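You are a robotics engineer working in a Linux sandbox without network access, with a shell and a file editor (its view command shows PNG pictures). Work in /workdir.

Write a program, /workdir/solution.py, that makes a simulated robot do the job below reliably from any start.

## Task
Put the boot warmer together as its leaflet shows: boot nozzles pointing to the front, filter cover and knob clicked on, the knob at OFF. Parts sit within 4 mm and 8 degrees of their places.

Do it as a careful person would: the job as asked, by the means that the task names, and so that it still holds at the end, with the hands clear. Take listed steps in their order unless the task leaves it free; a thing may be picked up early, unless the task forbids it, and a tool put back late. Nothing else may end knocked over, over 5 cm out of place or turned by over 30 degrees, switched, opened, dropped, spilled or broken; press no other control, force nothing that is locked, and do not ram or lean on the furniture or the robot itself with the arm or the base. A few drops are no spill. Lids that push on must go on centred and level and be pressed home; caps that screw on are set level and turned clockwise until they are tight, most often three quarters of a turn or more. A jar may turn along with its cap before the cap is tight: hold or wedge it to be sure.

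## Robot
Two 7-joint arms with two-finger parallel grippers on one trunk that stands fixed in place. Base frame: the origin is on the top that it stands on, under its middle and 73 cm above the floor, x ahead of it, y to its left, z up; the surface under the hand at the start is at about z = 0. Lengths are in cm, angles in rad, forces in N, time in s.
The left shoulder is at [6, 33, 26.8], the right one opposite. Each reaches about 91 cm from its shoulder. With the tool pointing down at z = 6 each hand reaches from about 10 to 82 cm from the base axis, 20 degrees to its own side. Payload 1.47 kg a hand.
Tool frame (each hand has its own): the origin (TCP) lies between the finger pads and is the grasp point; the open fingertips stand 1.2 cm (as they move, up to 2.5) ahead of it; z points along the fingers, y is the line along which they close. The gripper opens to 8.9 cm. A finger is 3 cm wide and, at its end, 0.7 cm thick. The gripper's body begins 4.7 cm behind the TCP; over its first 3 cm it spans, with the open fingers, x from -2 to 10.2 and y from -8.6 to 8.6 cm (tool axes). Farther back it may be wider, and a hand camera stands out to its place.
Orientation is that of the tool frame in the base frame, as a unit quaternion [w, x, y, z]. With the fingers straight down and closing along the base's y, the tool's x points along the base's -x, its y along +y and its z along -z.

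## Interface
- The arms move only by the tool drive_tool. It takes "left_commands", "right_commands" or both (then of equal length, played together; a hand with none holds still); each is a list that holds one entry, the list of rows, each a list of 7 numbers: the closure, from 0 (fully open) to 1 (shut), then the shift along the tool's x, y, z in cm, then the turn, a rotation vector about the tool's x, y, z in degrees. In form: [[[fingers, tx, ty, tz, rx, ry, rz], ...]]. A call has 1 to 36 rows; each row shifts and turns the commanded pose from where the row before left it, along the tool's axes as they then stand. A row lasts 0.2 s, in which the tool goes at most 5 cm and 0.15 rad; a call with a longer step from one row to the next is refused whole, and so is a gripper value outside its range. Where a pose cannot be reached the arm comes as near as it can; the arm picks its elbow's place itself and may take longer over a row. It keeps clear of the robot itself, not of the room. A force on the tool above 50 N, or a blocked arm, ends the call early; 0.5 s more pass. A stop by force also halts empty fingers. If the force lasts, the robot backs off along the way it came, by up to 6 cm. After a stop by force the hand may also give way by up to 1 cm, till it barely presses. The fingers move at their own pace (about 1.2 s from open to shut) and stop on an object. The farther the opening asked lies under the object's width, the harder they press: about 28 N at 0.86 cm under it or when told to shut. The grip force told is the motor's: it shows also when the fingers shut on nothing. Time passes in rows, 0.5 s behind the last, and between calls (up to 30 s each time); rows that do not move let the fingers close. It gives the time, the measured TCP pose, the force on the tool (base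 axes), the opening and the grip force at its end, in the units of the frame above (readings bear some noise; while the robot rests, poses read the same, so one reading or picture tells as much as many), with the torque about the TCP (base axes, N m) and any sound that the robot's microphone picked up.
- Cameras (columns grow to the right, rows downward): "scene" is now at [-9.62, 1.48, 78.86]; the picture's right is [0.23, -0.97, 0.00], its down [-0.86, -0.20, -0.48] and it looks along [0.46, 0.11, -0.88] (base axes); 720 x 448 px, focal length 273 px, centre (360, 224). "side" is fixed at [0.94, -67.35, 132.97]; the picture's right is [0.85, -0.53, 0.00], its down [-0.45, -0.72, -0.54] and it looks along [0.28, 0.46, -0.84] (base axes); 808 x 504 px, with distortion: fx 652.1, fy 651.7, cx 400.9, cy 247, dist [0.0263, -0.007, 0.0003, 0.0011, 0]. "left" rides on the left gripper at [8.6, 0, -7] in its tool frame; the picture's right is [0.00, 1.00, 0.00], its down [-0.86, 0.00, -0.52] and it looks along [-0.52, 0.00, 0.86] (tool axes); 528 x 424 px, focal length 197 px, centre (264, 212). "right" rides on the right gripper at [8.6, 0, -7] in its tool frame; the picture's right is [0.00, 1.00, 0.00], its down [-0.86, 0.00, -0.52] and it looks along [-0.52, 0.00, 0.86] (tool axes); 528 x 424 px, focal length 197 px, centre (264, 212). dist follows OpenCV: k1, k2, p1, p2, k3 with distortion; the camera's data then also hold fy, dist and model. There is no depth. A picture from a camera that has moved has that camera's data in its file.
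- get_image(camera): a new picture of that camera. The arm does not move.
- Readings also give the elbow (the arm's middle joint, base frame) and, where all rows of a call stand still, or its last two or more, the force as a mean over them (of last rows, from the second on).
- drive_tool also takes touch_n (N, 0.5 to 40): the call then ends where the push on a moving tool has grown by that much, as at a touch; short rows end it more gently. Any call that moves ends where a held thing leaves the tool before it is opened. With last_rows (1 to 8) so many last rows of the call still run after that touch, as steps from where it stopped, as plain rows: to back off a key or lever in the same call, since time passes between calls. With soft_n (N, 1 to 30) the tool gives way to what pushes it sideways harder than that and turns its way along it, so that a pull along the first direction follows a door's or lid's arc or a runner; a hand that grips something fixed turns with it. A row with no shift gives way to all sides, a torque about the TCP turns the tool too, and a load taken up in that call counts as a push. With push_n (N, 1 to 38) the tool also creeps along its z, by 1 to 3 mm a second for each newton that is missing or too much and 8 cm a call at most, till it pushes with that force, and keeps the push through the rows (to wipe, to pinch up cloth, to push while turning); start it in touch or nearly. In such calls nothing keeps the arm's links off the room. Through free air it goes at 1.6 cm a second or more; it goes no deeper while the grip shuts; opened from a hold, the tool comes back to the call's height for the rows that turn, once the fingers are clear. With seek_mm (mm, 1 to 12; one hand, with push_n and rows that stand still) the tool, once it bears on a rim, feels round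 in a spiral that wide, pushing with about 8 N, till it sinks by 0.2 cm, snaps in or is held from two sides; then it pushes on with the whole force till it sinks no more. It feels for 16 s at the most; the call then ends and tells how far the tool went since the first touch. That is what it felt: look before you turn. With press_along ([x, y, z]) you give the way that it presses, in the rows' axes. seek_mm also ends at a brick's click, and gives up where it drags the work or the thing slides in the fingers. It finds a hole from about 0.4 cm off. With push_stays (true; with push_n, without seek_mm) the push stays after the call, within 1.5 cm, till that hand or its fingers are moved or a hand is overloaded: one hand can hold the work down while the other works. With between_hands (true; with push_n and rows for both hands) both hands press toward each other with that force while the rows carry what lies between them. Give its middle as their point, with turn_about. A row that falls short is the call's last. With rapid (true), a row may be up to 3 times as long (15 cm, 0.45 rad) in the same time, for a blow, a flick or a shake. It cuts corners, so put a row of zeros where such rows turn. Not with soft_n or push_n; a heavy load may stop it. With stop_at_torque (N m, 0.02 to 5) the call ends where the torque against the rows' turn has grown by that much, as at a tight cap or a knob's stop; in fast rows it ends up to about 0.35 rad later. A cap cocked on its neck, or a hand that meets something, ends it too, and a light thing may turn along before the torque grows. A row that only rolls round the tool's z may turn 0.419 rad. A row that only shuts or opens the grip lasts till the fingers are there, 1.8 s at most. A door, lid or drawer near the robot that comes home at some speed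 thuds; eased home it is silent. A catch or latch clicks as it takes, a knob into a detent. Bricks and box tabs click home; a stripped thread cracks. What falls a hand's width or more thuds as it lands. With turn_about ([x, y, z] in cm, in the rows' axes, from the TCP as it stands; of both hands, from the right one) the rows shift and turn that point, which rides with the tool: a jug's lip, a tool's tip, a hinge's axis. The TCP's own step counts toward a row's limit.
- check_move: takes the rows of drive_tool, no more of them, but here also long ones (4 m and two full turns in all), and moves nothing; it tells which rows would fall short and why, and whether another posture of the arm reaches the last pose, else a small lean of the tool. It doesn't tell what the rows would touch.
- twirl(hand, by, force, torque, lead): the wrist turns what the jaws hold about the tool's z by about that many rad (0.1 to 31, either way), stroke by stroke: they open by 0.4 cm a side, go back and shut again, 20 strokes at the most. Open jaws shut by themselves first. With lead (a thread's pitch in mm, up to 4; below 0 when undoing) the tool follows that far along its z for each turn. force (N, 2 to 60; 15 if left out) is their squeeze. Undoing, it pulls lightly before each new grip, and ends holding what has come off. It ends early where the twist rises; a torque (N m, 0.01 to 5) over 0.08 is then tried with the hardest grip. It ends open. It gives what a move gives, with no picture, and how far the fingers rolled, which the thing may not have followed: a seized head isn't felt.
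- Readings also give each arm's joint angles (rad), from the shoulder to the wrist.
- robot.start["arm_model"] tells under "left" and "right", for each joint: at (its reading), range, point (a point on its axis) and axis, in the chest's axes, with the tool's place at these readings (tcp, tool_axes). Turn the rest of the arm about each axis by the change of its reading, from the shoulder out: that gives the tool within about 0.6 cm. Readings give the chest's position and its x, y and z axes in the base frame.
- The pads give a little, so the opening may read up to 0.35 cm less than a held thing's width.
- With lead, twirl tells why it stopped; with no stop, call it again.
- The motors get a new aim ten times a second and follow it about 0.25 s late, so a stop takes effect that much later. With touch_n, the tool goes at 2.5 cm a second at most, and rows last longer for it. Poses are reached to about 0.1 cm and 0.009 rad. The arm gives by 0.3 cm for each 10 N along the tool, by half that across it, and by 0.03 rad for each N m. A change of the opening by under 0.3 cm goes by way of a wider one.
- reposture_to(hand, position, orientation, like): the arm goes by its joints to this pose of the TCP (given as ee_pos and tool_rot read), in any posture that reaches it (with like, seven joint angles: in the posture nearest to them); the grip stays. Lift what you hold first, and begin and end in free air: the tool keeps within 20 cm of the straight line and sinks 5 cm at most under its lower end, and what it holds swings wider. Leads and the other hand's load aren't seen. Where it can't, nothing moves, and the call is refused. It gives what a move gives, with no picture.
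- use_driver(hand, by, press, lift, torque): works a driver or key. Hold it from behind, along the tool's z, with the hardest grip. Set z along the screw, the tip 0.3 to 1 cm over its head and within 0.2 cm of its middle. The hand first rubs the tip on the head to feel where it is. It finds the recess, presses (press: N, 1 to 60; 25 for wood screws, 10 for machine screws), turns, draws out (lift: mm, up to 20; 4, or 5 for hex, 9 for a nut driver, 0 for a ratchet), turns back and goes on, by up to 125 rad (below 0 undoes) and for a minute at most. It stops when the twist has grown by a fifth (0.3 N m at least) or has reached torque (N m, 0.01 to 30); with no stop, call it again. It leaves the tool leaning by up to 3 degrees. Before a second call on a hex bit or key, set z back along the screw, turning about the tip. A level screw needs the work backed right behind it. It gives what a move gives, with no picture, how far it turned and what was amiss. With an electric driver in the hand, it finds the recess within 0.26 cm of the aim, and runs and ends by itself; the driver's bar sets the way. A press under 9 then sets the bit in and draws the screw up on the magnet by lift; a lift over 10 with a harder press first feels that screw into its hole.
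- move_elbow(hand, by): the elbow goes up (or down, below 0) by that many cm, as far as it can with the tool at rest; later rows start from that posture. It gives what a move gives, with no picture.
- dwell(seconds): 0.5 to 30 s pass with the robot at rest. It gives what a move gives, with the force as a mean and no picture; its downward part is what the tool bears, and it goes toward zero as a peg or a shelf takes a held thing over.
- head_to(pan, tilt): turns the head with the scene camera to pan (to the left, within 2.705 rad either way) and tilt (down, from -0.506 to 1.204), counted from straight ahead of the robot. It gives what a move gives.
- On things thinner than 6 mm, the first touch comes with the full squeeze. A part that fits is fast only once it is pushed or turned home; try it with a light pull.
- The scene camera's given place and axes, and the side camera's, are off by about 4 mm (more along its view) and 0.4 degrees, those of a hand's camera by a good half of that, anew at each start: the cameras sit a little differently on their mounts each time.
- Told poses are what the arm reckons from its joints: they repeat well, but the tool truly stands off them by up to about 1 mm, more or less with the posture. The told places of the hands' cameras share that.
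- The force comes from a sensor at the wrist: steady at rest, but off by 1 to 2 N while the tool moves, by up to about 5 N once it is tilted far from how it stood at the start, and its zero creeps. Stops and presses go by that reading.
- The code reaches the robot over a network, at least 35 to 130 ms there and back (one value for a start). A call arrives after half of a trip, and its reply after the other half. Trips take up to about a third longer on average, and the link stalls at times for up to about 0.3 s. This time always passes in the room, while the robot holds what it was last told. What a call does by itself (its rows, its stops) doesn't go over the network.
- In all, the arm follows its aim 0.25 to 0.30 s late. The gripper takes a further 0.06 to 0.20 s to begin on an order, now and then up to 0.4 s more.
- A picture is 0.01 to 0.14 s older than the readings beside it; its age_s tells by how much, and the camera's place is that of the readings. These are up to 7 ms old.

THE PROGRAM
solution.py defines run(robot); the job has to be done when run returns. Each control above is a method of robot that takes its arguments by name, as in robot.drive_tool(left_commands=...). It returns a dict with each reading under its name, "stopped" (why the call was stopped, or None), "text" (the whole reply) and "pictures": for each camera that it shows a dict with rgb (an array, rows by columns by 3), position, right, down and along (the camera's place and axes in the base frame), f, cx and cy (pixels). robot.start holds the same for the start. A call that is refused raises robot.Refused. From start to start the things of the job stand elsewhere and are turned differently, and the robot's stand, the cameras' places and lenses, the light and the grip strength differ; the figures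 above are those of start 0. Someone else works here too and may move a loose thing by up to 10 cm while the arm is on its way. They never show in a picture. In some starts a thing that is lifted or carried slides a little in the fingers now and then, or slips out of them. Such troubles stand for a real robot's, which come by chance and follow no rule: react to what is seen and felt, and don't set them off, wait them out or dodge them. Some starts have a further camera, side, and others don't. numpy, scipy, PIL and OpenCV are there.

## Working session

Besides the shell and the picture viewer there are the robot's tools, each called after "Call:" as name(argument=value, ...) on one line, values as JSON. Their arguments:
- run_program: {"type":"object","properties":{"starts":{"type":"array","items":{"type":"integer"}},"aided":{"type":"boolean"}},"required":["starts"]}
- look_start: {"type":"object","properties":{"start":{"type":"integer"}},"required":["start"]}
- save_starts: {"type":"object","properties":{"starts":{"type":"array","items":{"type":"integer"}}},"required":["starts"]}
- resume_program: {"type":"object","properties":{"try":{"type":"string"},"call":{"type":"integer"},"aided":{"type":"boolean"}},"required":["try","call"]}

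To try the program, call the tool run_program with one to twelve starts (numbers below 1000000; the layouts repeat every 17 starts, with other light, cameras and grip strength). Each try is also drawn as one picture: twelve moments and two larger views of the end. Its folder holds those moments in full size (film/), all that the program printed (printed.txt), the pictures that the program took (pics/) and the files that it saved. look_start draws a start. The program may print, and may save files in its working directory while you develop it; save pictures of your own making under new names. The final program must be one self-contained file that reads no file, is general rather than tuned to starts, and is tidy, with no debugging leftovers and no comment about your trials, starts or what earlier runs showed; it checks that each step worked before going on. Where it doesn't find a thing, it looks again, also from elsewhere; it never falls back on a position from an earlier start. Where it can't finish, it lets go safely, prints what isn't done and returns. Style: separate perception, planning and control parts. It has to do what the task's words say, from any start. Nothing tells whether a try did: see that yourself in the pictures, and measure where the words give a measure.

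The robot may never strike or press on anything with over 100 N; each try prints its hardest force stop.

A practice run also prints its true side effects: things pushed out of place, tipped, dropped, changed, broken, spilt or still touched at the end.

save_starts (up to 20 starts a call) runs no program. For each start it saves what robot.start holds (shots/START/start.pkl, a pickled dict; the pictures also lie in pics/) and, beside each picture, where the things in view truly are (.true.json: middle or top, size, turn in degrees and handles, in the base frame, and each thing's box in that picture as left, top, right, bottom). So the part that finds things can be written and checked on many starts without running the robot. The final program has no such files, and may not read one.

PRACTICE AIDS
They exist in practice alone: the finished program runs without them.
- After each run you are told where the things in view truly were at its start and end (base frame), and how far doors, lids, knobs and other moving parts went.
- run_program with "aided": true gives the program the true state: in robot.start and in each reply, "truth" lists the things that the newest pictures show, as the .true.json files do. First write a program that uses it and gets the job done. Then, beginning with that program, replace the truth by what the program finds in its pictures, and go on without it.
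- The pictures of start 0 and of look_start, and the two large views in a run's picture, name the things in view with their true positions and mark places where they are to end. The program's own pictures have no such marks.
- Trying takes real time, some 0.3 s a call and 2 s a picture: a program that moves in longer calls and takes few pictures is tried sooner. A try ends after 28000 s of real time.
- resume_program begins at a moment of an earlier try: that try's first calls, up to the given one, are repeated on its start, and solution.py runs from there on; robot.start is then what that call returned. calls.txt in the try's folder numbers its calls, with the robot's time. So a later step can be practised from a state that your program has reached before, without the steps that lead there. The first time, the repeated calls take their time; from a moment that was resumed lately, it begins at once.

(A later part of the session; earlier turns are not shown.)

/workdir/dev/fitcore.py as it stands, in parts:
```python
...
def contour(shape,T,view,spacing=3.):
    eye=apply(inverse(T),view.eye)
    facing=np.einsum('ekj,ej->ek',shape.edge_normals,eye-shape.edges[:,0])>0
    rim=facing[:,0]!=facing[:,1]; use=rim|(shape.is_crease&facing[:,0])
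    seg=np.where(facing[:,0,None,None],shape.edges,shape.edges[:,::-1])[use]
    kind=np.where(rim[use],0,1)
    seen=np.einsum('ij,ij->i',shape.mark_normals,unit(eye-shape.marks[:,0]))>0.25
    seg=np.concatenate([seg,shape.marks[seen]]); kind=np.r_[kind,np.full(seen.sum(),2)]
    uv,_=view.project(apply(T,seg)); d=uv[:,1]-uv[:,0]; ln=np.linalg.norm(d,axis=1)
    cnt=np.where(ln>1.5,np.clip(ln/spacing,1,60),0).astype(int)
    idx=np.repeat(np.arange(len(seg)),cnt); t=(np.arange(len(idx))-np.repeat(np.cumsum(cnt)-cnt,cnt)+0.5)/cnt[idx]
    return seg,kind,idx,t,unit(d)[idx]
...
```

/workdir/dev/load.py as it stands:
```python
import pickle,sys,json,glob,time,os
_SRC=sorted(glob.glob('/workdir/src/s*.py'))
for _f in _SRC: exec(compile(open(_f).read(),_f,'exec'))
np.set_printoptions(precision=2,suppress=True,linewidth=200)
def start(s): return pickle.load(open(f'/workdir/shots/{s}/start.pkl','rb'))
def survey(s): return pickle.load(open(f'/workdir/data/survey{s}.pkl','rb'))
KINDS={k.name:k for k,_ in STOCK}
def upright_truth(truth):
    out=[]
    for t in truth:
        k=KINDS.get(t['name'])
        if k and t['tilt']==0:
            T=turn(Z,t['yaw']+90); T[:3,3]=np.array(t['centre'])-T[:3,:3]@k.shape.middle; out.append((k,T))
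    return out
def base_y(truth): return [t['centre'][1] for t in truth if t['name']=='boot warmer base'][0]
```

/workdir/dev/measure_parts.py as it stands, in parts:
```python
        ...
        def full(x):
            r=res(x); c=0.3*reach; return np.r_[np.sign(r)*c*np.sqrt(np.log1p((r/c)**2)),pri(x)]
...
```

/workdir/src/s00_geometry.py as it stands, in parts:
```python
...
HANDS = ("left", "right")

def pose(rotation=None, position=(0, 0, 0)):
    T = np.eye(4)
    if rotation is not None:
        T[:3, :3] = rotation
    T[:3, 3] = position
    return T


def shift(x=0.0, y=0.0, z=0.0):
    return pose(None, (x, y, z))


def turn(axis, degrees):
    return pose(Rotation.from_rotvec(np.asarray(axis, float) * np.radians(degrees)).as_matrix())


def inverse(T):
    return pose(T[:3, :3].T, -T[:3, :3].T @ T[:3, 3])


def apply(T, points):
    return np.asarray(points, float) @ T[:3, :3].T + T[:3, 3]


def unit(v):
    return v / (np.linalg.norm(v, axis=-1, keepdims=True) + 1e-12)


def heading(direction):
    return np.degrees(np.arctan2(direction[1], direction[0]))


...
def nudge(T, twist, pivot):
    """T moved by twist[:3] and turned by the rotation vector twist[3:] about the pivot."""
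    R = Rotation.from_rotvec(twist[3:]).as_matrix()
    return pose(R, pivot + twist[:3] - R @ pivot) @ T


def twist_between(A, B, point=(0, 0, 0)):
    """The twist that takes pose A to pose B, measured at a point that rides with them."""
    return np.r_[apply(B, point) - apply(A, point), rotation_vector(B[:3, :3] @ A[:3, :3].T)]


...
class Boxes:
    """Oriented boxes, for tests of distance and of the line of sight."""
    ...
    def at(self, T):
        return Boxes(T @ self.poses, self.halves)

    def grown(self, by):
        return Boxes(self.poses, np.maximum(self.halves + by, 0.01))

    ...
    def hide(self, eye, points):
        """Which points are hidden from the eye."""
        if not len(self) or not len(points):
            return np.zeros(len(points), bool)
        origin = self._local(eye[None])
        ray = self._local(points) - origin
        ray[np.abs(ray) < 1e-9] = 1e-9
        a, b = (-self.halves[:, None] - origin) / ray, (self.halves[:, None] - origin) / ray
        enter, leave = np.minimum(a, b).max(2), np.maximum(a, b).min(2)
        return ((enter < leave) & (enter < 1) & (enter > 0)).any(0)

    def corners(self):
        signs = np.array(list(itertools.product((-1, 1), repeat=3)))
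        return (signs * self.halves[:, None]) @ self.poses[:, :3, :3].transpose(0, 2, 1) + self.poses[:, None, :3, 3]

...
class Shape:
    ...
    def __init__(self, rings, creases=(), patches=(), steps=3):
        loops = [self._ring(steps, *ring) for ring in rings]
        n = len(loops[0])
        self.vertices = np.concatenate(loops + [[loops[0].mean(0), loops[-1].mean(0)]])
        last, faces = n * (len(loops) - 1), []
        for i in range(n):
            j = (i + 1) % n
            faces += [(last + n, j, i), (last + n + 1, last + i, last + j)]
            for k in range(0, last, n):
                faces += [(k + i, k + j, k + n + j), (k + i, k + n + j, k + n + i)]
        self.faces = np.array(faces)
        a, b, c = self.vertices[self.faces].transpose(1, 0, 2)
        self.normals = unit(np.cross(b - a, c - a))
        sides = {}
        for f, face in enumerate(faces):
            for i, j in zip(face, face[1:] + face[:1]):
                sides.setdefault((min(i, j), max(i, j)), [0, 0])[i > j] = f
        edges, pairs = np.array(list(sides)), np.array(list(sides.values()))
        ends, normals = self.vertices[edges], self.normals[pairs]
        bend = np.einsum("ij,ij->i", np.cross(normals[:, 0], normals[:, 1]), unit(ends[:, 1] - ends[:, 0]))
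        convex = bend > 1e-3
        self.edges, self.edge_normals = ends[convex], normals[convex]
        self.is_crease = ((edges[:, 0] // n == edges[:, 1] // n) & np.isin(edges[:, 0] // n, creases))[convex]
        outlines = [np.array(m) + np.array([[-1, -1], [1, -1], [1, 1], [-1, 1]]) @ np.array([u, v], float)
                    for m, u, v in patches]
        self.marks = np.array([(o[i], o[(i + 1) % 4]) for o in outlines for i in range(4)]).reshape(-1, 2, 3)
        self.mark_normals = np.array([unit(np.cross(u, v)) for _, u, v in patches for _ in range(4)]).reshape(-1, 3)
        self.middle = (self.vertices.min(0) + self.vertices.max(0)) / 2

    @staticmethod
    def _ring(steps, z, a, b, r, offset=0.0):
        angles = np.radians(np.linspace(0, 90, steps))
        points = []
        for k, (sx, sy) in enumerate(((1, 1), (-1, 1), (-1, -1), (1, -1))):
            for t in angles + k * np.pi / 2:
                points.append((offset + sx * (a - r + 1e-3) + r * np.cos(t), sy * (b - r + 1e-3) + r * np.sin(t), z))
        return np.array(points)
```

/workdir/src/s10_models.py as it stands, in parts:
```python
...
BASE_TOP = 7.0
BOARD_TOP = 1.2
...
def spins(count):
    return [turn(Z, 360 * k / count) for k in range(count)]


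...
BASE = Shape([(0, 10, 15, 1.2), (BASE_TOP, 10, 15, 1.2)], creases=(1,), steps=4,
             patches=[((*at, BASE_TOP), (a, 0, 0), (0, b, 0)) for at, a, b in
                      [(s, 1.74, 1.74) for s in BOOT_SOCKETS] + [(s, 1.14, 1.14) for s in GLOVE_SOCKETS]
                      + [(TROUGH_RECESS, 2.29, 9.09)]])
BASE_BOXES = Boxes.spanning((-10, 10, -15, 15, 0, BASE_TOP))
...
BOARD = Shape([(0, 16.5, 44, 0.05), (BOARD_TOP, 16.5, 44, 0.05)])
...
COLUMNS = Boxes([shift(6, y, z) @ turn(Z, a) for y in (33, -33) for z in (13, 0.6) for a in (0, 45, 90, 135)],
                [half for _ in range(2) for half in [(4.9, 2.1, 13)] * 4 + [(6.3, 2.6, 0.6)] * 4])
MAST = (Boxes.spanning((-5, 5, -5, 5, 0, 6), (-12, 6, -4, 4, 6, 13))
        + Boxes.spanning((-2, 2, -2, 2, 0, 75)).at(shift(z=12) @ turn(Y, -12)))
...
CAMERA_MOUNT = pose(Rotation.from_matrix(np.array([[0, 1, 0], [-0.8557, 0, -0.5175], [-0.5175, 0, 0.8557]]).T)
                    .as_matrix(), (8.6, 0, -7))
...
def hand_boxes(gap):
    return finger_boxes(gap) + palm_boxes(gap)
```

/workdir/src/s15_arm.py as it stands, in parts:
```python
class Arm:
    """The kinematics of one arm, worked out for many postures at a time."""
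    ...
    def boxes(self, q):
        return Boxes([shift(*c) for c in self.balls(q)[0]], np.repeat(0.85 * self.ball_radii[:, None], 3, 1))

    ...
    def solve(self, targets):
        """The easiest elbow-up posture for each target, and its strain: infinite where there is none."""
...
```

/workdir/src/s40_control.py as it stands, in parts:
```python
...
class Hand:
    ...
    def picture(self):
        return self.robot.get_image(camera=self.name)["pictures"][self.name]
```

View /tmp/m.png

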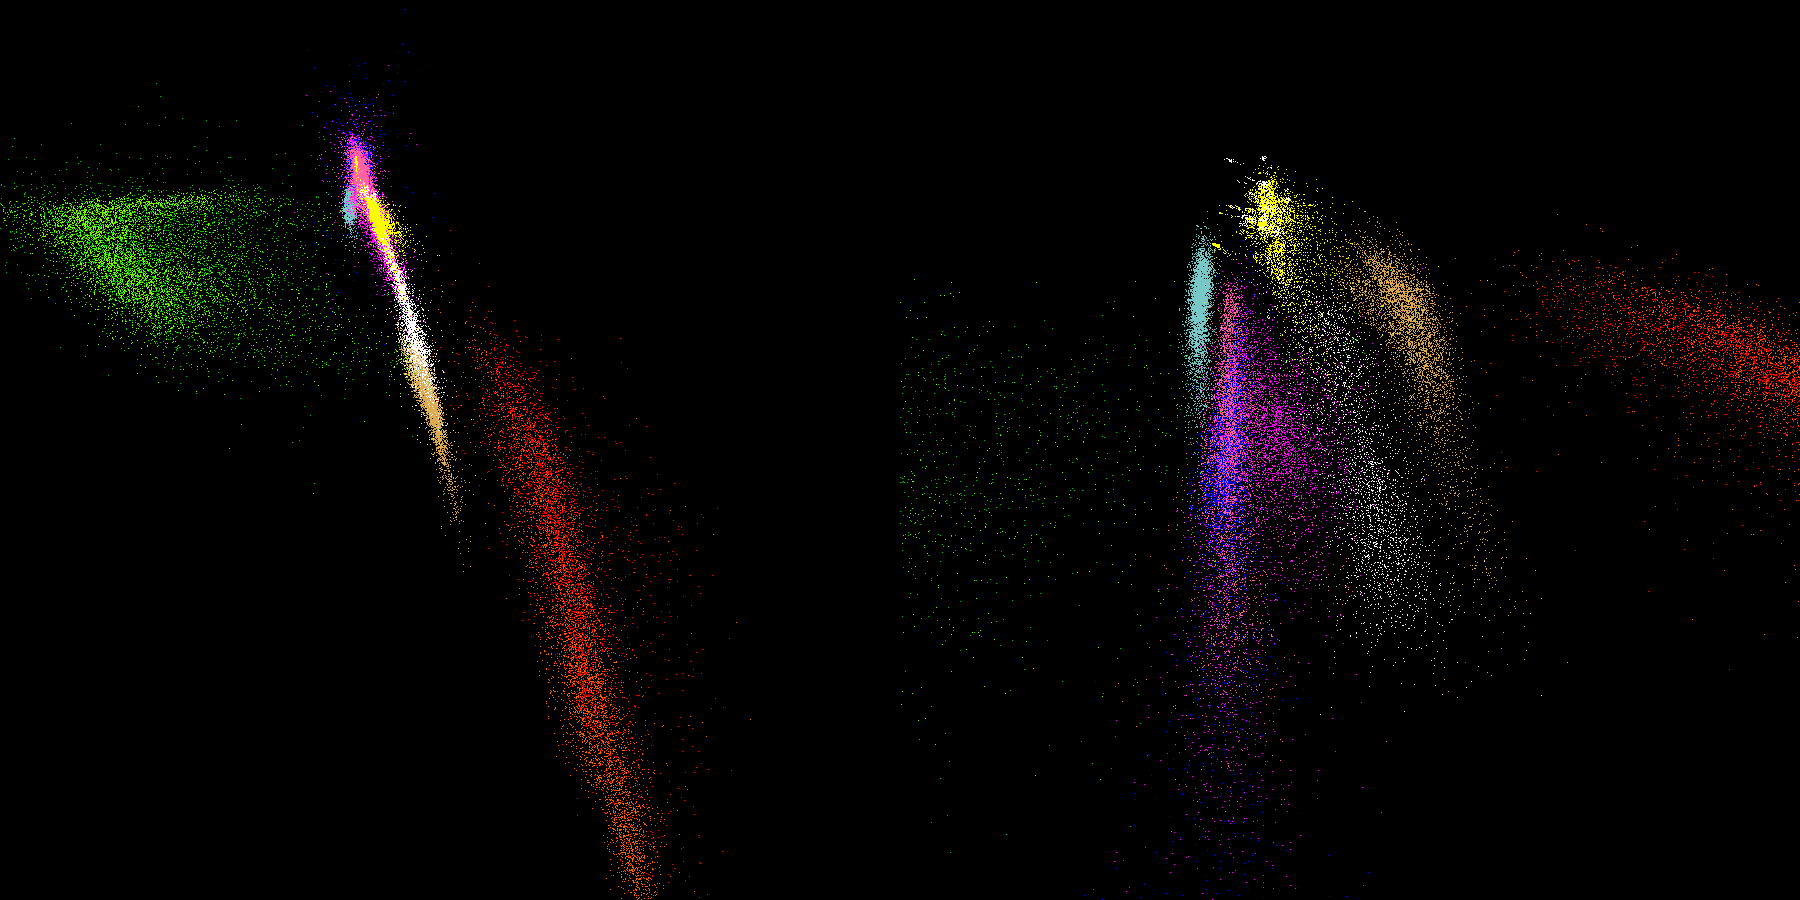

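```bash
cd /workdir; cat > src/s20_perception.py <<'E'


# ======================================================================================
# Perception: colours, outlines, and the search for things in the hand cameras' pictures
# ======================================================================================

# Colours against the table's: tint and warmth as (mean, spread), and the range of brightness. All are logarithms.
PALETTE = {
    "table": ((0.0, 0.014), (0.0, 0.025), (-0.9, 0.35)),
    "wood": ((0.12, 0.04), (0.31, 0.08), (-1.6, 0.3)),
    "dark": ((0.055, 0.025), (-0.03, 0.07), (-4.0, -0.6)),
    "grey": ((0.058, 0.024), (0.0, 0.07), (-4.0, -0.08)),
    "white": ((0.07, 0.035), (0.05, 0.065), (0.15, 0.9)),
    "teal": ((-0.7, 0.27), (0.08, 0.12), (-3.5, -0.2)),
    "orange": ((0.46, 0.12), (0.65, 0.22), (-2.5, 0.1)),
}
PART_COLOURS = ("grey", "white", "teal", "orange")


def shades(rgb):
    """Tint, warmth and brightness."""
    red, green, blue = np.moveaxis(np.log(rgb + 4.0), -1, 0)
    return np.stack([red - green + 0.4 * (blue - green), green - blue, (red + green + blue) / 3], -1)


@dataclass
class Camera:
    """What has been learnt about a hand's camera: how it sits on its mount, and how the table looks to it."""
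    correction: np.ndarray = field(default_factory=pose)
    table: np.ndarray = None


class View:
    """A picture from a hand's camera. The robot's boxes say what of the robot was in the way."""

    def __init__(self, picture, camera, robot):
        axes = np.array([picture["right"], picture["down"], picture["along"]]).T
        self.told = pose(Rotation.from_matrix(axes).as_matrix(), picture["position"])
        self.tool = self.told @ inverse(CAMERA_MOUNT)
        self.camera, self.robot = camera, robot
        self.rgb, self.focal = picture["rgb"], picture["f"]
        self.centre = np.array([picture["cx"], picture["cy"]]) - 0.5
        self.size = np.array(self.rgb.shape[1::-1])
        self._colours = None

    @property
    def pose(self):
        return self.told @ self.camera.correction

    @property
    def eye(self):
        return self.pose[:3, 3]

    def project(self, points):
        """Pixels and depths."""
        local = apply(inverse(self.pose), points)
        return local[..., :2] / np.maximum(local[..., 2:], 0.1) * self.focal + self.centre, local[..., 2]

    def frames(self, pixels, depth):
        return (depth > 1) & ((pixels > 3) & (pixels < self.size - 4)).all(-1)

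    def sees(self, points, blockers=Boxes()):
        seen = self.frames(*self.project(points))
        seen[seen] = ~(self.robot + blockers).hide(self.eye, points[seen])
        return seen

    def read(self, image, points):
        """An image's values where the points show."""
        column, row = np.moveaxis(np.clip(self.project(points)[0].round(), 0, self.size - 1).astype(int), -1, 0)
        return image[row, column]

    def smooth(self, sigma):
        return cv2.GaussianBlur(self.rgb.astype(np.float32), (0, 0), sigma)

    def likeness(self, colour):
        """How well each pixel matches a colour, from 0 to 1."""
        if self._colours is None:
            image = self.smooth(0.7)
            tint, warmth, light = np.moveaxis(shades(image) - self.camera.table.astype(np.float32), -1, 0)
            grain = (1.2 / (image[..., 1] + 4)) ** 2
            self._colours = {}
            for name, ((t, t_spread), (w, w_spread), (low, high)) in PALETTE.items():
                off = ((tint - t) ** 2 / (t_spread ** 2 + grain) + (warmth - w) ** 2 / (w_spread ** 2 + grain)
                       + (light - np.clip(light, low, high)) ** 2 / 0.12 ** 2)
                self._colours[name] = (255 * np.exp(-off / 2)).astype(np.uint8)
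        return self._colours[colour] * np.float32(1 / 255)

    def share(self, *colours):
        """How likely each pixel is to show one of these colours rather than another."""
        total = sum(self.likeness(name) for name in ("table", "wood", *PART_COLOURS)) + 0.02
        return sum(self.likeness(name) for name in colours) / total


def ground_grid(x_range, y_range, step, z=0.0):
    x, y = np.meshgrid(np.arange(*x_range, step), np.arange(*y_range, step), indexing="ij")
    return np.stack([x, y, np.full(x.shape, float(z))], -1)


def learn_table_colour(camera, views):
    """Takes the table's colour from the ground right before the robot."""
    points = ground_grid((9, 21), (-40, 40), 0.7).reshape(-1, 3)
    samples = np.concatenate([shades(view.read(view.smooth(1.5), points[view.sees(points, COLUMNS + MAST)]))
                              for view in views if view.camera is camera])
    middle = np.median(samples, 0)
    for width in (0.06, 0.03, 0.02):
        plain = samples[np.linalg.norm(samples[:, :2] - middle[:2], axis=1) < width]
        middle = np.median(plain, 0)
    camera.table = np.r_[middle[:2], np.percentile(plain[:, 2], 60)]


def mosaic(views, points, image_of, blockers=Boxes()):
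    """The mean of some image over the views that see each point, and how many do."""
    flat = points.reshape(-1, 3)
    total, count = np.zeros(len(flat)), np.zeros(len(flat))
    for view in views:
        seen = view.sees(flat, blockers)
        total[seen] += view.read(image_of(view), flat[seen])
        count += seen
    return (total / np.maximum(count, 1)).reshape(points.shape[:-1]), count.reshape(points.shape[:-1])


# ---- Outlines ----------------------------------------------------------------------

RIM, CREASE, MARK = range(3)


def outline(shape, T, view, blockers):
    """The visible points on a shape's lines, with their pixels, outward normals and type of line."""
    eye = apply(inverse(T), view.eye)
    facing = np.einsum("ekj,ej->ek", shape.edge_normals, eye - shape.edges[:, 0]) > 0
    rim = facing[:, 0] != facing[:, 1]
    drawn = rim | (shape.is_crease & facing[:, 0])
    marked = np.einsum("ij,ij->i", shape.mark_normals, unit(eye - shape.marks[:, 0])) > 0.25
    lines = np.concatenate([np.where(facing[:, 0, None, None], shape.edges, shape.edges[:, ::-1])[drawn],
                            shape.marks[marked]])
    types = np.r_[np.where(rim[drawn], RIM, CREASE), np.full(marked.sum(), MARK)]
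    ends, depth = view.project(apply(T, lines))
    run = ends[:, 1] - ends[:, 0]
    length = np.linalg.norm(run, axis=1)
    counts = np.where((length > 1.5) & (depth.max(1) > 1), np.clip(length / 3, 1, 80), 0).astype(int)
    line = np.repeat(np.arange(len(lines)), counts)
    along = (np.arange(len(line)) - np.repeat(np.cumsum(counts) - counts, counts) + 0.5) / counts[line]
    points = lines[line, 0] + along[:, None] * (lines[line, 1] - lines[line, 0])
    keep = view.sees(apply(T, points), blockers) & ~shape.hides(eye, points)
    line, points = line[keep], apply(T, points[keep])
    pixels = view.project(points)[0]
    tangents = unit(view.project(points + 0.1 * unit(lines[line, 1] - lines[line, 0]) @ T[:3, :3].T)[0] - pixels)
    return points, pixels, tangents @ np.array([[0, 1], [-1, 0]]), types[line]


def sample(image, pixels):
    return cv2.remap(image, pixels.astype(np.float32), None, cv2.INTER_LINEAR, borderMode=cv2.BORDER_REPLICATE)


class Tracer:
    """Looks for a shape's lines in one view."""

    def __init__(self, shape, view, blockers, colour=None):
        self.shape, self.view, self.blockers = shape, view, blockers
        self.image = view.smooth(0.6)
        self.mask = view.share(colour) if colour else None

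    def measure(self, T, reach):
        """For each point on the lines: the pixels to the nearest edge, its trust, and how a twist changes that."""
        points, pixels, normals, types = outline(self.shape, T, self.view, self.blockers)
        if not len(points):
            return np.zeros(0), np.zeros(0), np.zeros((0, 6))
        steps = np.arange(-reach - 1, reach + 1.01, 0.5)
        across = pixels[:, None] + steps[:, None] * normals[:, None]
        tangents = normals[:, None, ::-1] * [1, -1]
        before, on, after = (sample(self.image, across + k * tangents) for k in (-1.2, 0, 1.2))
        profile = (before + on + after) / 3
        slope = profile[:, 2:] - profile[:, :-2]
        strength = np.where((types == MARK)[:, None], np.maximum(slope.sum(2), 0) / 1.7, np.linalg.norm(slope, axis=2))
        skew = np.linalg.norm(after - before, axis=2)[:, 1:-1] / 2.4
        trust = strength ** 2 / (strength ** 2 + 4 * skew ** 2 + (2 + 0.03 * profile[:, 1:-1].mean(2)) ** 2)
        appeal = np.sqrt(strength) * trust * np.exp(-0.5 * (steps[1:-1] / reach) ** 2)
        if self.mask is not None:
            inside, outside = (sample(self.mask, across[:, 1:-1] + k * normals[:, None]) for k in (-1.5, 1.5))
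            appeal *= np.where((types == RIM)[:, None], 0.35 + np.maximum(inside - outside, -0.25), 1)
        peak = (strength[:, 1:-1] >= strength[:, :-2]) & (strength[:, 1:-1] > strength[:, 2:])
        row, best = np.arange(len(points)), np.where(peak, appeal[:, 1:-1], -1).argmax(1) + 1
        low, top, high = (strength[row, best + k] for k in (-1, 0, 1))
        offsets = steps[best + 1] + np.clip(0.25 * (low - high) / np.minimum(low - 2 * top + high, -1e-6), -0.5, 0.5)
        depth = self.view.project(points)[1]
        lean = -((pixels - self.view.centre) * normals).sum(1)
        pull = np.c_[normals * self.view.focal, lean] / depth[:, None] @ self.view.pose[:3, :3].T
        levers = points - apply(T, self.shape.middle)
        return offsets, trust[row, best] * peak.any(1), np.c_[pull, np.cross(levers, pull)]

    def equations(self, T, reach):
        offsets, trust, J = self.measure(T, reach)
        weights = trust / (1 + (offsets / (0.35 * reach)) ** 2) ** 2
        return (J.T * weights) @ J, J.T @ (weights * offsets)

    def support(self, T):
        """How many of the line's points lie on an edge, and how many there are."""
        offsets, trust, _ = self.measure(T, 1.5)
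        return (trust * np.exp(-0.5 * (offsets / 0.6) ** 2)).sum(), len(offsets)


def stiffness(shifts, degrees, axes=np.eye(3)):
    """How firmly a pose is believed, given its spreads along and about three axes."""
    frame = np.kron(np.eye(2), axes)
    return frame @ np.diag(np.r_[np.broadcast_to(shifts, 3), np.radians(np.broadcast_to(degrees, 3))] ** -2.0) @ frame.T


@dataclass
class Fit:
    pose: np.ndarray
    hits: float
    points: int

    @property
    def quality(self):
        return self.hits / (self.points + 10)

    @property
    def merit(self):
        return self.hits - 0.4 * self.points


def fit(tracers, guess, belief, reaches=(5, 4, 3, 2, 1.5, 1.5), believed=None):
    """The pose near a guess at which a shape's lines lie on the pictures' edges."""
    T, middle = guess, tracers[0].shape.middle
    believed = guess if believed is None else believed
    for reach in reaches:
        A, b = (sum(terms) for terms in zip(*(tracer.equations(T, reach) for tracer in tracers)))
        twist = np.linalg.solve(A + belief, b + belief @ twist_between(T, believed, middle))
        T = nudge(T, twist, apply(T, middle))
    return Fit(T, *np.sum([tracer.support(T) for tracer in tracers], 0))


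def calibrate(views, base, blockers=Boxes()):
    """Sets how the cameras sit on their mounts so that all views agree on the base. Gives the base's fit."""
    cameras = list({id(view.camera): view.camera for view in views}.values())
    tracers = [Tracer(BASE, view, blockers) for view in views]
    level = shift(*base[:2, 3], BOARD_TOP) @ turn(Z, heading(base[:3, 0]))
    size = 6 + 6 * len(cameras)
    for reach in (6, 4, 3, 2, 1.5, 1.5):
        A, b, pivot = np.zeros((size, size)), np.zeros(size), apply(base, BASE.middle)
        A[:6, :6] = stiffness((5, 5, 0.03), (0.05, 0.05, 10))
        b[:6] = A[:6, :6] @ twist_between(base, level, BASE.middle)
        for k, camera in enumerate(cameras, 1):
            own = slice(6 * k, 6 * k + 6)
            A[own, own] = stiffness(0.1, 0.12)
            b[own] = A[own, own] @ twist_between(camera.correction, pose())
            for tracer in (t for t in tracers if t.view.camera is camera):
                R = tracer.view.pose[:3, :3]
                M = np.zeros((6, size))
                M[:, :6], M[:, own] = np.eye(6), -np.kron(np.eye(2), R)
                M[:3, 6 * k + 3:6 * k + 6] = -np.cross(R.T, pivot - tracer.view.eye).T
                A_view, b_view = tracer.equations(base, reach)
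                A, b = A + M.T @ A_view @ M, b + M.T @ b_view
        twists = np.linalg.solve(A, b).reshape(-1, 6)
        base = nudge(base, twists[0], pivot)
        for camera, twist in zip(cameras, twists[1:]):
            camera.correction = camera.correction @ nudge(pose(), twist, np.zeros(3))
    return Fit(base, *np.sum([tracer.support(base) for tracer in tracers], 0))


# ---- The base, the board and the room ------------------------------------------------

def match_rectangle(evidence, grid, half_x, half_y):
    """Where an upright rectangle is best filled by the evidence, with little of it around."""
    step = grid[1, 0, 0] - grid[0, 0, 0]
    reach = np.hypot(half_x, half_y) + 4
    around = ground_grid((-reach // step * step, reach + step), (-reach // step * step, reach + step), step)
    best = (-np.inf, None)
    for yaw in range(-90, 90, 3):
        beyond = (np.abs(apply(turn(Z, -yaw), around)[..., :2]) - (half_x, half_y)).max(2)
        kernel = np.where(beyond < 0, 1.0, np.where(beyond < 3, -1.0, 0.0))
        anchor = np.unravel_index(np.linalg.norm(around, axis=2).argmin(), beyond.shape)[::-1]
        score = cv2.filter2D(evidence, -1, kernel, anchor=tuple(map(int, anchor)), borderType=cv2.BORDER_CONSTANT)
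        if score.max() > best[0]:
            best = score.max(), shift(*grid.reshape(-1, 3)[score.argmax(), :2]) @ turn(Z, yaw)
    return best[1]


def find_base(views, blockers=COLUMNS + MAST):
    grid = ground_grid((8, 75), (-65, 65), 0.8, BOARD_TOP + BASE_TOP)
    dark, count = mosaic(views, grid, lambda view: view.share("grey"), blockers)
    spot = shift(z=BOARD_TOP) @ match_rectangle((2 * dark - 1) * (count > 0), grid, 10, 15)
    tracers = [Tracer(BASE, view, blockers) for view in views]
    belief = stiffness((3, 3, 0.1), (0.2, 0.2, 10))
    return max((fit(tracers, spot @ S, belief, (8, 6, 4, 3, 2, 1.5)) for S in spins(2)), key=lambda f: f.merit)


def find_board(views, base):
    blockers = COLUMNS + MAST + BASE_BOXES.at(base)
    grid = ground_grid((8, 75), (-85, 85), 0.8, BOARD_TOP)
    wood, _ = mosaic(views, grid, lambda view: view.share("wood") - view.share("table"), blockers)
    spot = match_rectangle(wood, grid, 16.5, 44)
    spot = max((spot @ S for S in spins(2)), key=lambda T: T[:3, 0] @ base[:3, 0])
    tracers = [Tracer(BOARD, view, blockers, "wood") for view in views]
    return fit(tracers, spot, stiffness((3, 3, 0.02), (0.02, 0.02, 5)), (8, 6, 4, 3, 2, 1.5))
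E
python - <<'E'
p='/workdir/src/s00_geometry.py'; s=open(p).read()
s=s.replace('''    @staticmethod
    def _ring(''','''    def hides(self, eye, points):
        """Which of its own points the shape hides from the eye."""
        corners = self.vertices[self.faces] - eye
        front = np.einsum("ij,ij->i", self.normals, corners[:, 0]) < 0
        corners, normals, rays = corners[front], self.normals[front], points - eye
        covered = rays @ normals.T - np.einsum("ij,ij->i", normals, corners[:, 0]) < -0.03
        for k in range(3):
            covered &= rays @ np.cross(corners[:, k], corners[:, k - 1]).T > 0
        return covered.any(1)

    @staticmethod
    def _ring(''')
old=s[s.index("        if not len(self) or not len(points):\n            return np.zeros(len(points), bool)"):s.index("    def corners(self):")]
s=s.replace(old,'''        return self.depth(eye, points - eye) < 1

    def depth(self, eye, rays):
        """After how many of its own lengths each ray from the eye meets a box."""
        depth = np.full(len(rays), np.inf)
        if not len(rays):
            return depth
        directions = unit(rays)
        offsets = self.poses[:, :3, 3] - eye
        spread = np.linalg.norm(self.halves, axis=1) / np.linalg.norm(offsets, axis=1)
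        widest = np.where(spread < 1, np.sqrt(np.maximum(1 - spread ** 2, 0)), -1)
        box, ray = np.nonzero(unit(offsets) @ directions.T >= widest[:, None])
        origins = np.einsum("bk,bkj->bj", -offsets, self.poses[:, :3, :3])[box]
        local = np.einsum("pk,pkj->pj", rays[ray], self.poses[box, :3, :3]) + 1e-12
        a, b = (-self.halves[box] - origins) / local, (self.halves[box] - origins) / local
        enter, leave = np.minimum(a, b).max(1), np.maximum(a, b).min(1)
        hit = (enter < leave) & (enter > 0)
        np.minimum.at(depth, ray[hit], enter[hit])
        return depth

''')
open(p,'w').write(s)
E
cat >> dev/load.py <<'E'
def views_of(d):
    chest=pose(None,(0.01,0.01,26.8)); arms={h:Arm(d['arm_model'][h],chest) for h in HANDS}; cams={h:Camera() for h in HANDS}; out=[]
    for sh in d['shots']:
        B=Boxes()
        for h,(T,q,g) in sh['state'].items():
            B=B+(arms[h].boxes(q)[:5]+hand_boxes(g).grown(0.1)[:12].at(T) if h==sh['hand'] else arms[h].boxes(q)+hand_boxes(g).at(T))
        v=View(sh['pic'],cams[sh['hand']],B); v.tag=sh['tag']; v.hand=sh['hand']; out.append(v)
    return out,cams
def draw(view,items,box=None,sc=3,gain=1.,pad=8):
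    im=cv2.resize(np.clip(view.rgb[:,:,::-1]*gain,0,255).astype(np.uint8),None,fx=sc,fy=sc,interpolation=cv2.INTER_CUBIC); pts=[]
    for shape,T,occ in items:
        P,uv,n,ty=outline(shape,T,view,occ)
        for u,k in zip(uv,ty):
            cv2.circle(im,tuple(int(round(v*4)) for v in (u+0.5)*sc-0.5),4,[(0,255,0),(255,0,255),(0,255,255)][k],-1,cv2.LINE_AA,2); pts.append(u)
    if box is None and pts:
        pts=np.array(pts); box=[*np.maximum(pts.min(0)-pad,0),*(pts.max(0)+pad)]
    if box is not None:
        x0,y0,x1,y1=[int(v*sc) for v in box]; im=im[y0:y1,x0:x1]
    return im
def wire(im,v,B,sc,col=(0,255,0)):
    for c in B.corners():
        uv,z=v.project(c)
        if z.min()<1: continue
        for i in range(8):
            for b in(1,2,4):
                if not i&b: cv2.line(im,tuple(int(x) for x in (uv[i]+.5)*sc),tuple(int(x) for x in (uv[i|b]+.5)*sc),col,1,cv2.LINE_AA)
def montage(ims,out='/tmp/m.png',W=1800):
    rows=[];cur=[];w=0
    for i in ims:
        i=i[:,:W]
        if w+i.shape[1]>W: rows.append(cur);cur=[];w=0
        cur.append(i); w+=i.shape[1]
    rows.append(cur); R=[]
    for r in rows:
        H=max(i.shape[0] for i in r); x=np.hstack([cv2.copyMakeBorder(i,0,H-i.shape[0],0,0,0) for i in r]); R.append(cv2.copyMakeBorder(x,0,2,0,W-x.shape[1],0))
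    cv2.imwrite(out,np.vstack(R))
E
cat > dev/t_base.py <<'E'
exec(open('/workdir/dev/load.py').read())
cols=pickle.load(open('data/cols.pkl','rb')); out={}
for s in map(int,sys.argv[1:]):
    d=survey(s); V,cams=views_of(d); by=base_y(d['truth']); t0=time.time()
    near=[v for v in V if v.tag=='near']
    for c in cams.values(): learn_table_colour(c,near)
    ref=[cams[h].table-np.median(shades(cols[s,h]['table'][:,:3]),0) for h in HANDS]
    f=find_base(near); t1=time.time()
    g=calibrate([v for v in V if v.tag!='far'],f.pose,COLUMNS+MAST); t2=time.time()
    b=find_board(V,g.pose); t3=time.time()
    print(s,'ref',np.round(ref,3).tolist(),'base',f.pose[:3,3]-(34.4,by,1.2),round(f.quality,2),'cal',g.pose[:3,3]-(34.4,by,1.2),round(heading(g.pose[:3,0]),2),round(g.quality,2),'board',b.pose[:3,3]-(37.9,by,0),round(heading(b.pose[:3,0]),2),round(b.quality,2),np.array([t1-t0,t2-t1,t3-t2]).round(1))
    out[s]=dict(base=g.pose,board=b.pose,cams={h:(c.correction,c.table) for h,c in cams.items()})
pickle.dump(out,open('data/calib.pkl','wb'))
E
python dev/t_base.py $(seq 0 16)
```

```text
0 ref [[0.001, -0.003, 0.044], [0.002, -0.002, 0.053]] base [-0.7  -0.18 -0.32] 0.39 cal [-0.6  -0.1  -0.02] 0.26 0.31 board [ 0.1  -0.14 -0.02] 0.08 0.47 [0.6 0.3 1. ]
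1 ref [[0.0, -0.003, 0.021], [0.001, -0.001, 0.032]] base [-0.37 -0.13 -0.57] 0.53 cal [-0.07  0.05 -0.04] 0.09 0.77 board [-0.08  0.03 -0.08] 0.06 0.5 [0.4 0.2 0.9]
2 ref [[0.003, -0.004, 0.057], [0.0, -0.003, 0.097]] base [-0.47  0.05  0.03] 0.36 cal [-0.19 -0.03  0.01] -0.05 0.29 board [ 0.29 -0.14  0.05] -0.21 0.45 [0.4 0.2 0.8]
3 ref [[0.005, -0.01, 0.209], [0.003, -0.014, 0.267]] base [0.18 0.01 0.23] 0.51 cal [ 0.03 -0.    0.02] 0.03 0.86 board [ 0.01 -0.   -0.06] 0.02 0.57 [0.4 0.2 0.8]
4 ref [[0.0, -0.005, 0.048], [0.002, -0.005, 0.052]] base [-0.17  0.03  0.48] 0.5 cal [-0.02 -0.03  0.03] 0.05 0.77 board [-0.06 -0.02  0.01] 0.03 0.5 [0.5 0.3 0.9]
5 ref [[0.0, -0.003, 0.023], [-0.003, -0.002, -0.022]] base [0.19 0.06 0.26] 0.7 cal [0.01 0.06 0.05] 0.04 0.73 board [-0.02  0.03 -0.  ] 0.02 0.56 [0.4 0.2 0.8]
6 ref [[-0.0, -0.008, -0.008], [0.002, -0.005, 0.079]] base [-0.23 -0.21  0.19] 0.38 cal [0.02 0.02 0.  ] 0.02 0.78 board [-0.01  0.   -0.01] -0.05 0.53 [0.4 0.2 0.8]
7 ref [[0.001, -0.003, 0.047], [0.002, -0.005, 0.037]] base [-0.66 -0.02 -0.25] 0.39 cal [-0.82  0.01 -0.03] -0.21 0.39 board [ 0.1   0.06 -0.02] -0.08 0.43 [0.4 0.2 0.9]
8 ref [[0.003, -0.005, 0.044], [-0.002, -0.001, -0.005]] base [-0.02 -0.13 -0.17] 0.57 cal [-0.06  0.1   0.01] 0.07 0.88 board [-0.08  0.1  -0.05] 0.05 0.54 [0.4 0.2 0.8]
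9 ref [[0.004, -0.005, 0.057], [0.004, -0.013, 0.195]] base [-0.38 -0.13 -0.05] 0.49 cal [ 0.04 -0.07 -0.02] 0.03 0.82 board [ 0.03 -0.1  -0.05] -0.04 0.55 [0.4 0.2 0.8]
10 ref [[0.003, -0.005, 0.017], [-0.001, -0.002, 0.007]] base [ 0.02 -0.17 -0.1 ] 0.51 cal [ 0.08 -0.    0.02] -0.03 0.81 board [ 0.07 -0.   -0.  ] -0.03 0.52 [0.4 0.2 0.8]
11 ref [[0.005, -0.003, 0.149], [-0.002, -0.003, -0.044]] base [-0.13  0.12 -0.29] 0.65 cal [ 0.06 -0.03 -0.02] 0.01 0.77 board [ 0.03 -0.   -0.02] -0.05 0.54 [0.4 0.2 0.8]
12 ref [[0.001, -0.003, 0.02], [0.001, -0.001, -0.007]] base [-0.08 -0.24  0.01] 0.73 cal [-0.   -0.06 -0.03] 0.11 0.82 board [-0.05 -0.08 -0.07] 0.13 0.48 [0.4 0.2 0.8]
13 ref [[0.003, -0.011, 0.154], [0.002, -0.015, 0.232]] base [-0.22  0.02  0.01] 0.71 cal [-0.01  0.01  0.02] 0.0 0.84 board [-0.04 -0.   -0.02] -0.02 0.51 [0.4 0.2 0.8]
14 ref [[0.004, -0.01, 0.083], [-0.001, 0.001, -0.018]] base [-0.15  0.03 -0.3 ] 0.39 cal [ 0.03 -0.01 -0.03] 0.02 0.83 board [ 0.    0.01 -0.04] 0.03 0.55 [0.4 0.2 0.9]
15 ref [[0.002, -0.005, 0.067], [-0.001, -0.002, 0.04]] base [-0.24 -0.29 -0.24] 0.57 cal [-0.02  0.02 -0.04] -0.0 0.84 board [-0.04  0.03 -0.09] -0.02 0.56 [0.4 0.2 0.8]
16 ref [[0.004, -0.005, 0.068], [0.001, -0.002, 0.033]] base [-0.29 -0.27 -0.13] 0.56 cal [-0.05  0.   -0.03] 0.04 0.82 board [-0.08 -0.01 -0.04] -0.02 0.52 [0.4 0.2 0.8]
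```

```bash
cd /workdir; cat > /tmp/t.py <<'E'
exec(open('/workdir/dev/load.py').read())
d=survey(7); V,cams=views_of(d); near=[v for v in V if v.tag=='near']
for c in cams.values(): learn_table_colour(c,near)
grid = ground_grid((8, 75), (-65, 65), 0.8, BOARD_TOP + BASE_TOP)
dark, count = mosaic(near, grid, lambda view: view.share("grey"), COLUMNS+MAST)
print(match_rectangle((2 * dark - 1) * (count > 0), grid, 10, 15))
f=find_base(near)
ims=[cv2.resize(np.dstack([dark*255,dark*255,count*50]).astype(np.uint8),None,fx=4,fy=4,interpolation=0)]+[draw(v,[(BASE,f.pose,Boxes())],sc=2) for v in near[2::3]]
v=V[7]
ims.append(v.rgb[:300,:,::-1]); 
for v in (V[7],V[18],V[1]):
    pal=dict(table=(200,200,120),wood=(80,170,220),grey=(255,0,255),white=(255,255,255),teal=(0,200,0),orange=(0,60,255))
    ims.append(sum(v.share(k)[:300,:,None]*np.array(c) for k,c in pal.items()).astype(np.uint8))
montage(ims,W=1650)
E
python /tmp/t.py
```

```text
[[ 1.   0.   0.  33.6]
 [ 0.   1.   0.   2.2]
 [ 0.   0.   1.   0. ]
 [ 0.   0.   0.   1. ]]
```

View /tmp/m.png

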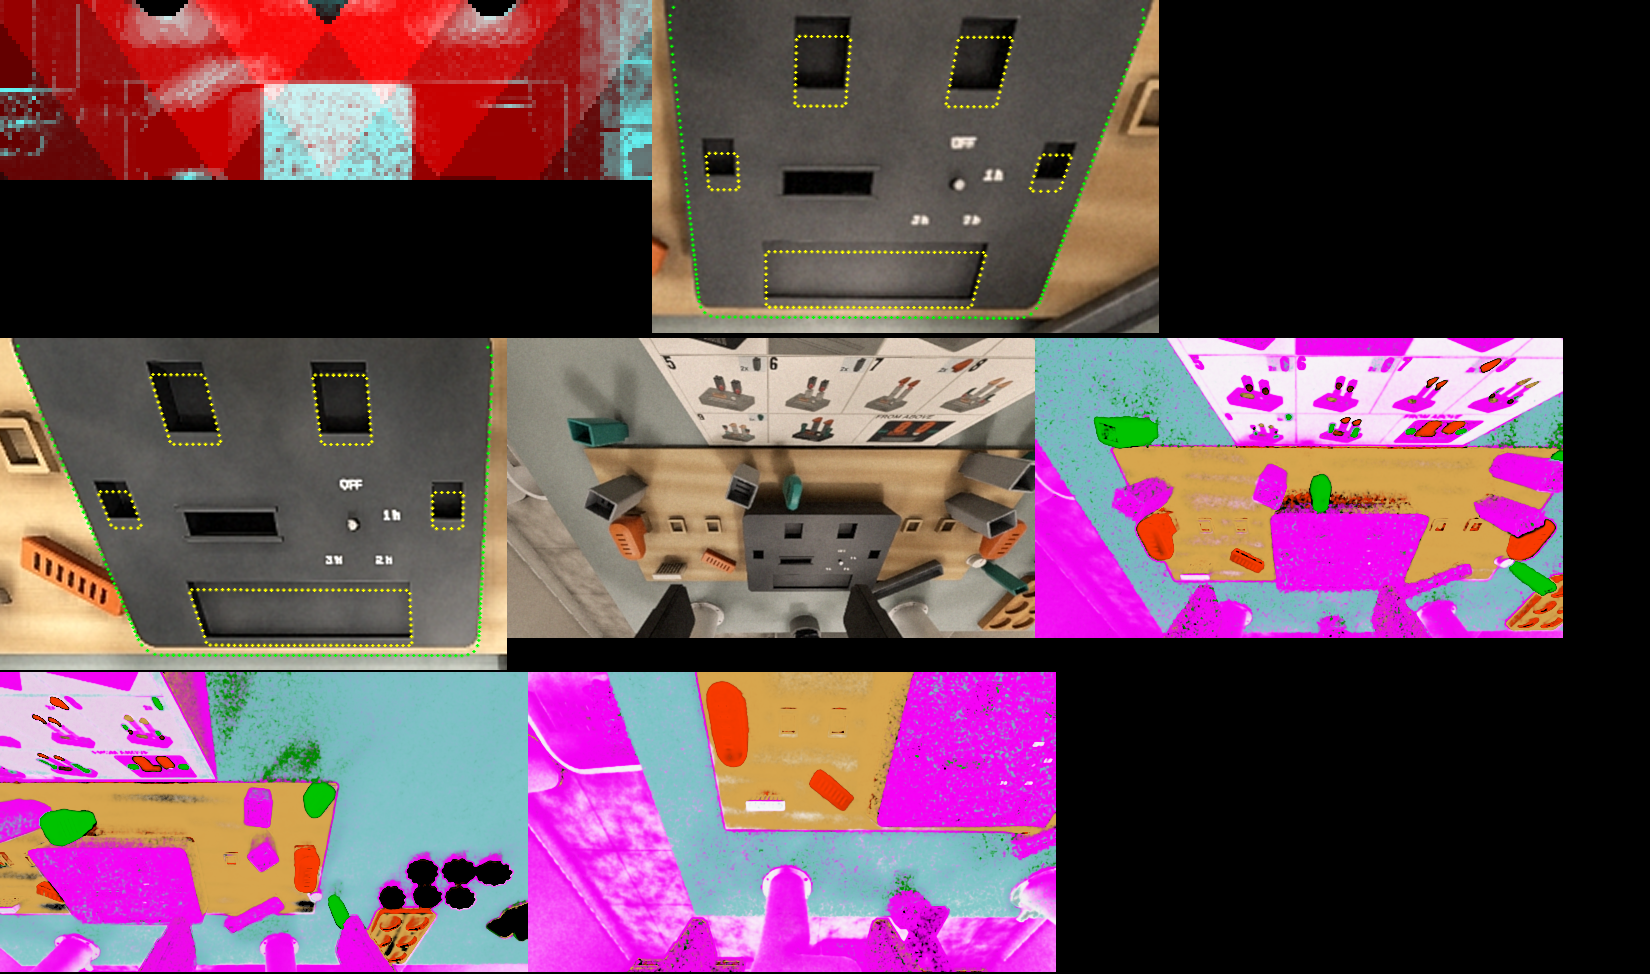

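```bash
cd /workdir; python - <<'E'
p='/workdir/src/s20_perception.py'; s=open(p).read()
old=s[s.index("# Colours against the table's"):s.index("PART_COLOURS =")]
s=s.replace(old,'''# Colours against the table's: the ranges of tint, warmth and brightness (all logarithms), and how they fade out.
PALETTE = {
    "table": ((-0.03, 0.005, 0.012), (-0.025, 0.015, 0.02), (-1.0, 0.3, 0.2)),
    "wood": ((0.085, 0.17, 0.03), (0.22, 0.46, 0.045), (-1.6, 0.3, 0.2)),
    "dark": ((0.045, 0.07, 0.016), (-0.07, 0.06, 0.04), (-4.0, -0.65, 0.1)),
    "grey": ((0.045, 0.08, 0.016), (-0.07, 0.08, 0.04), (-4.0, -0.15, 0.12)),
    "white": ((0.04, 0.1, 0.025), (0.0, 0.1, 0.04), (0.1, 0.9, 0.1)),
    "teal": ((-1.6, -0.35, 0.09), (0.0, 0.25, 0.08), (-3.5, -0.3, 0.2)),
    "orange": ((0.38, 0.7, 0.06), (0.35, 1.1, 0.12), (-2.5, 0.1, 0.2)),
}
''')
old=s[s.index("            image = self.smooth(0.7)"):s.index("        return self._colours[colour] *")]
s=s.replace(old,'''            image = self.smooth(0.9)
            channels = cv2.split(shades(image) - self.camera.table.astype(np.float32))
            grain = (1.0 / (image[..., 1] + 4)) ** 2
            self._colours = {}
            for name, ranges in PALETTE.items():
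                off = sum((values - np.clip(values, low, high)) ** 2 / (fade ** 2 + grain)
                          for values, (low, high, fade) in zip(channels, ranges))
                self._colours[name] = (255 * np.exp(-off / 2)).astype(np.uint8)
''')
old=s[s.index("    tracers = [Tracer(BASE, view, blockers) for view in views]\n    belief"):s.index("def find_board")]
s=s.replace(old,'''    return fit_base(views, [spot @ S for S in spins(2)], blockers)


def fit_base(views, guesses, blockers):
    """The base's best fit from starting points in and around the guesses."""
    tracers = [Tracer(BASE, view, blockers, "grey") for view in views if view.sees(apply(guesses[0], BASE.vertices)).any()]
    belief = stiffness((3, 3, 0.1), (0.2, 0.2, 10))
    return max((fit(tracers, guess @ shift(x, y), belief) for guess in guesses
                for x, y in itertools.product((-0.8, 0, 0.8), repeat=2)), key=lambda found: found.merit)


''')
open(p,'w').write(s)
E
sed -i "s/np.round(ref,3).tolist(),//" dev/t_base.py; python dev/t_base.py $(seq 0 16); python /tmp/t.py
```

```text
0 ref base [-0.03 -0.2  -0.36] 0.5 cal [ 0.06  0.   -0.04] 0.02 0.82 board [ 0.08 -0.   -0.03] -0.02 0.54 [2.5 0.3 1. ]
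1 ref base [-0.35 -0.17 -0.5 ] 0.53 cal [-0.07  0.05 -0.04] 0.09 0.77 board [-0.08  0.03 -0.08] 0.06 0.5 [1.8 0.2 1. ]
2 ref base [0.28 0.05 0.05] 0.64 cal [ 0.13 -0.04  0.05] -0.08 0.76 board [ 0.15 -0.11  0.01] -0.1 0.54 [1.6 0.2 0.9]
3 ref base [ 0.11 -0.08  0.09] 0.43 cal [ 0.03 -0.    0.02] 0.03 0.86 board [ 0.01 -0.   -0.06] 0.02 0.57 [1.7 0.2 0.8]
4 ref base [-0.17  0.03  0.48] 0.5 cal [-0.02 -0.03  0.03] 0.05 0.77 board [-0.05 -0.02  0.01] 0.03 0.49 [1.6 0.2 0.8]
5 ref base [0.18 0.06 0.26] 0.7 cal [0.01 0.06 0.05] 0.04 0.73 board [-0.02  0.03  0.  ] 0.02 0.55 [1.6 0.2 0.8]
6 ref base [-0.33 -0.41  0.01] 0.4 cal [0.02 0.02 0.  ] 0.01 0.78 board [ 0.04 -0.01 -0.  ] -0.15 0.49 [1.5 0.2 0.8]
7 ref base [ 0.03 -0.04 -0.26] 0.67 cal [ 0.05  0.01 -0.04] -0.03 0.83 board [ 0.09  0.06 -0.02] 0.03 0.47 [1.5 0.2 0.8]
8 ref base [-0.02 -0.14 -0.16] 0.57 cal [-0.06  0.1   0.01] 0.07 0.88 board [-0.08  0.1  -0.05] 0.05 0.54 [1.5 0.2 0.8]
9 ref base [ 0.27 -0.12 -0.01] 0.58 cal [ 0.04 -0.07 -0.01] 0.02 0.83 board [ 0.04 -0.1  -0.05] -0.04 0.54 [1.6 0.2 0.8]
10 ref base [ 0.03 -0.19 -0.08] 0.5 cal [ 0.08 -0.    0.02] -0.03 0.81 board [ 0.11 -0.    0.01] -0.02 0.5 [1.6 0.2 0.8]
11 ref base [-0.13  0.12 -0.29] 0.65 cal [ 0.06 -0.03 -0.02] 0.01 0.77 board [ 0.04 -0.   -0.02] -0.05 0.53 [1.6 0.2 0.8]
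12 ref base [-0.07 -0.25  0.03] 0.73 cal [-0.   -0.06 -0.03] 0.11 0.82 board [-0.05 -0.08 -0.07] 0.13 0.48 [1.6 0.3 0.9]
13 ref base [-0.22  0.02  0.01] 0.71 cal [-0.01  0.01  0.02] 0.0 0.84 board [-0.03 -0.   -0.02] -0.02 0.51 [1.6 0.2 0.8]
14 ref base [-0.04 -0.27 -0.26] 0.43 cal [ 0.03 -0.01 -0.03] 0.02 0.83 board [ 0.01  0.01 -0.04] 0.03 0.54 [1.5 0.2 0.9]
15 ref base [-0.21 -0.24 -0.15] 0.57 cal [-0.02  0.02 -0.04] -0.0 0.84 board [-0.04  0.03 -0.09] -0.02 0.56 [1.6 0.3 0.8]
16 ref base [-0.29 -0.26 -0.12] 0.56 cal [-0.05  0.   -0.03] 0.04 0.82 board [-0.07 -0.01 -0.03] -0.02 0.51 [1.5 0.2 0.8]
[[ 1.   0.   0.  33.6]
 [ 0.   1.   0.   2.2]
 [ 0.   0.   1.   0. ]
 [ 0.   0.   0.   1. ]]
```

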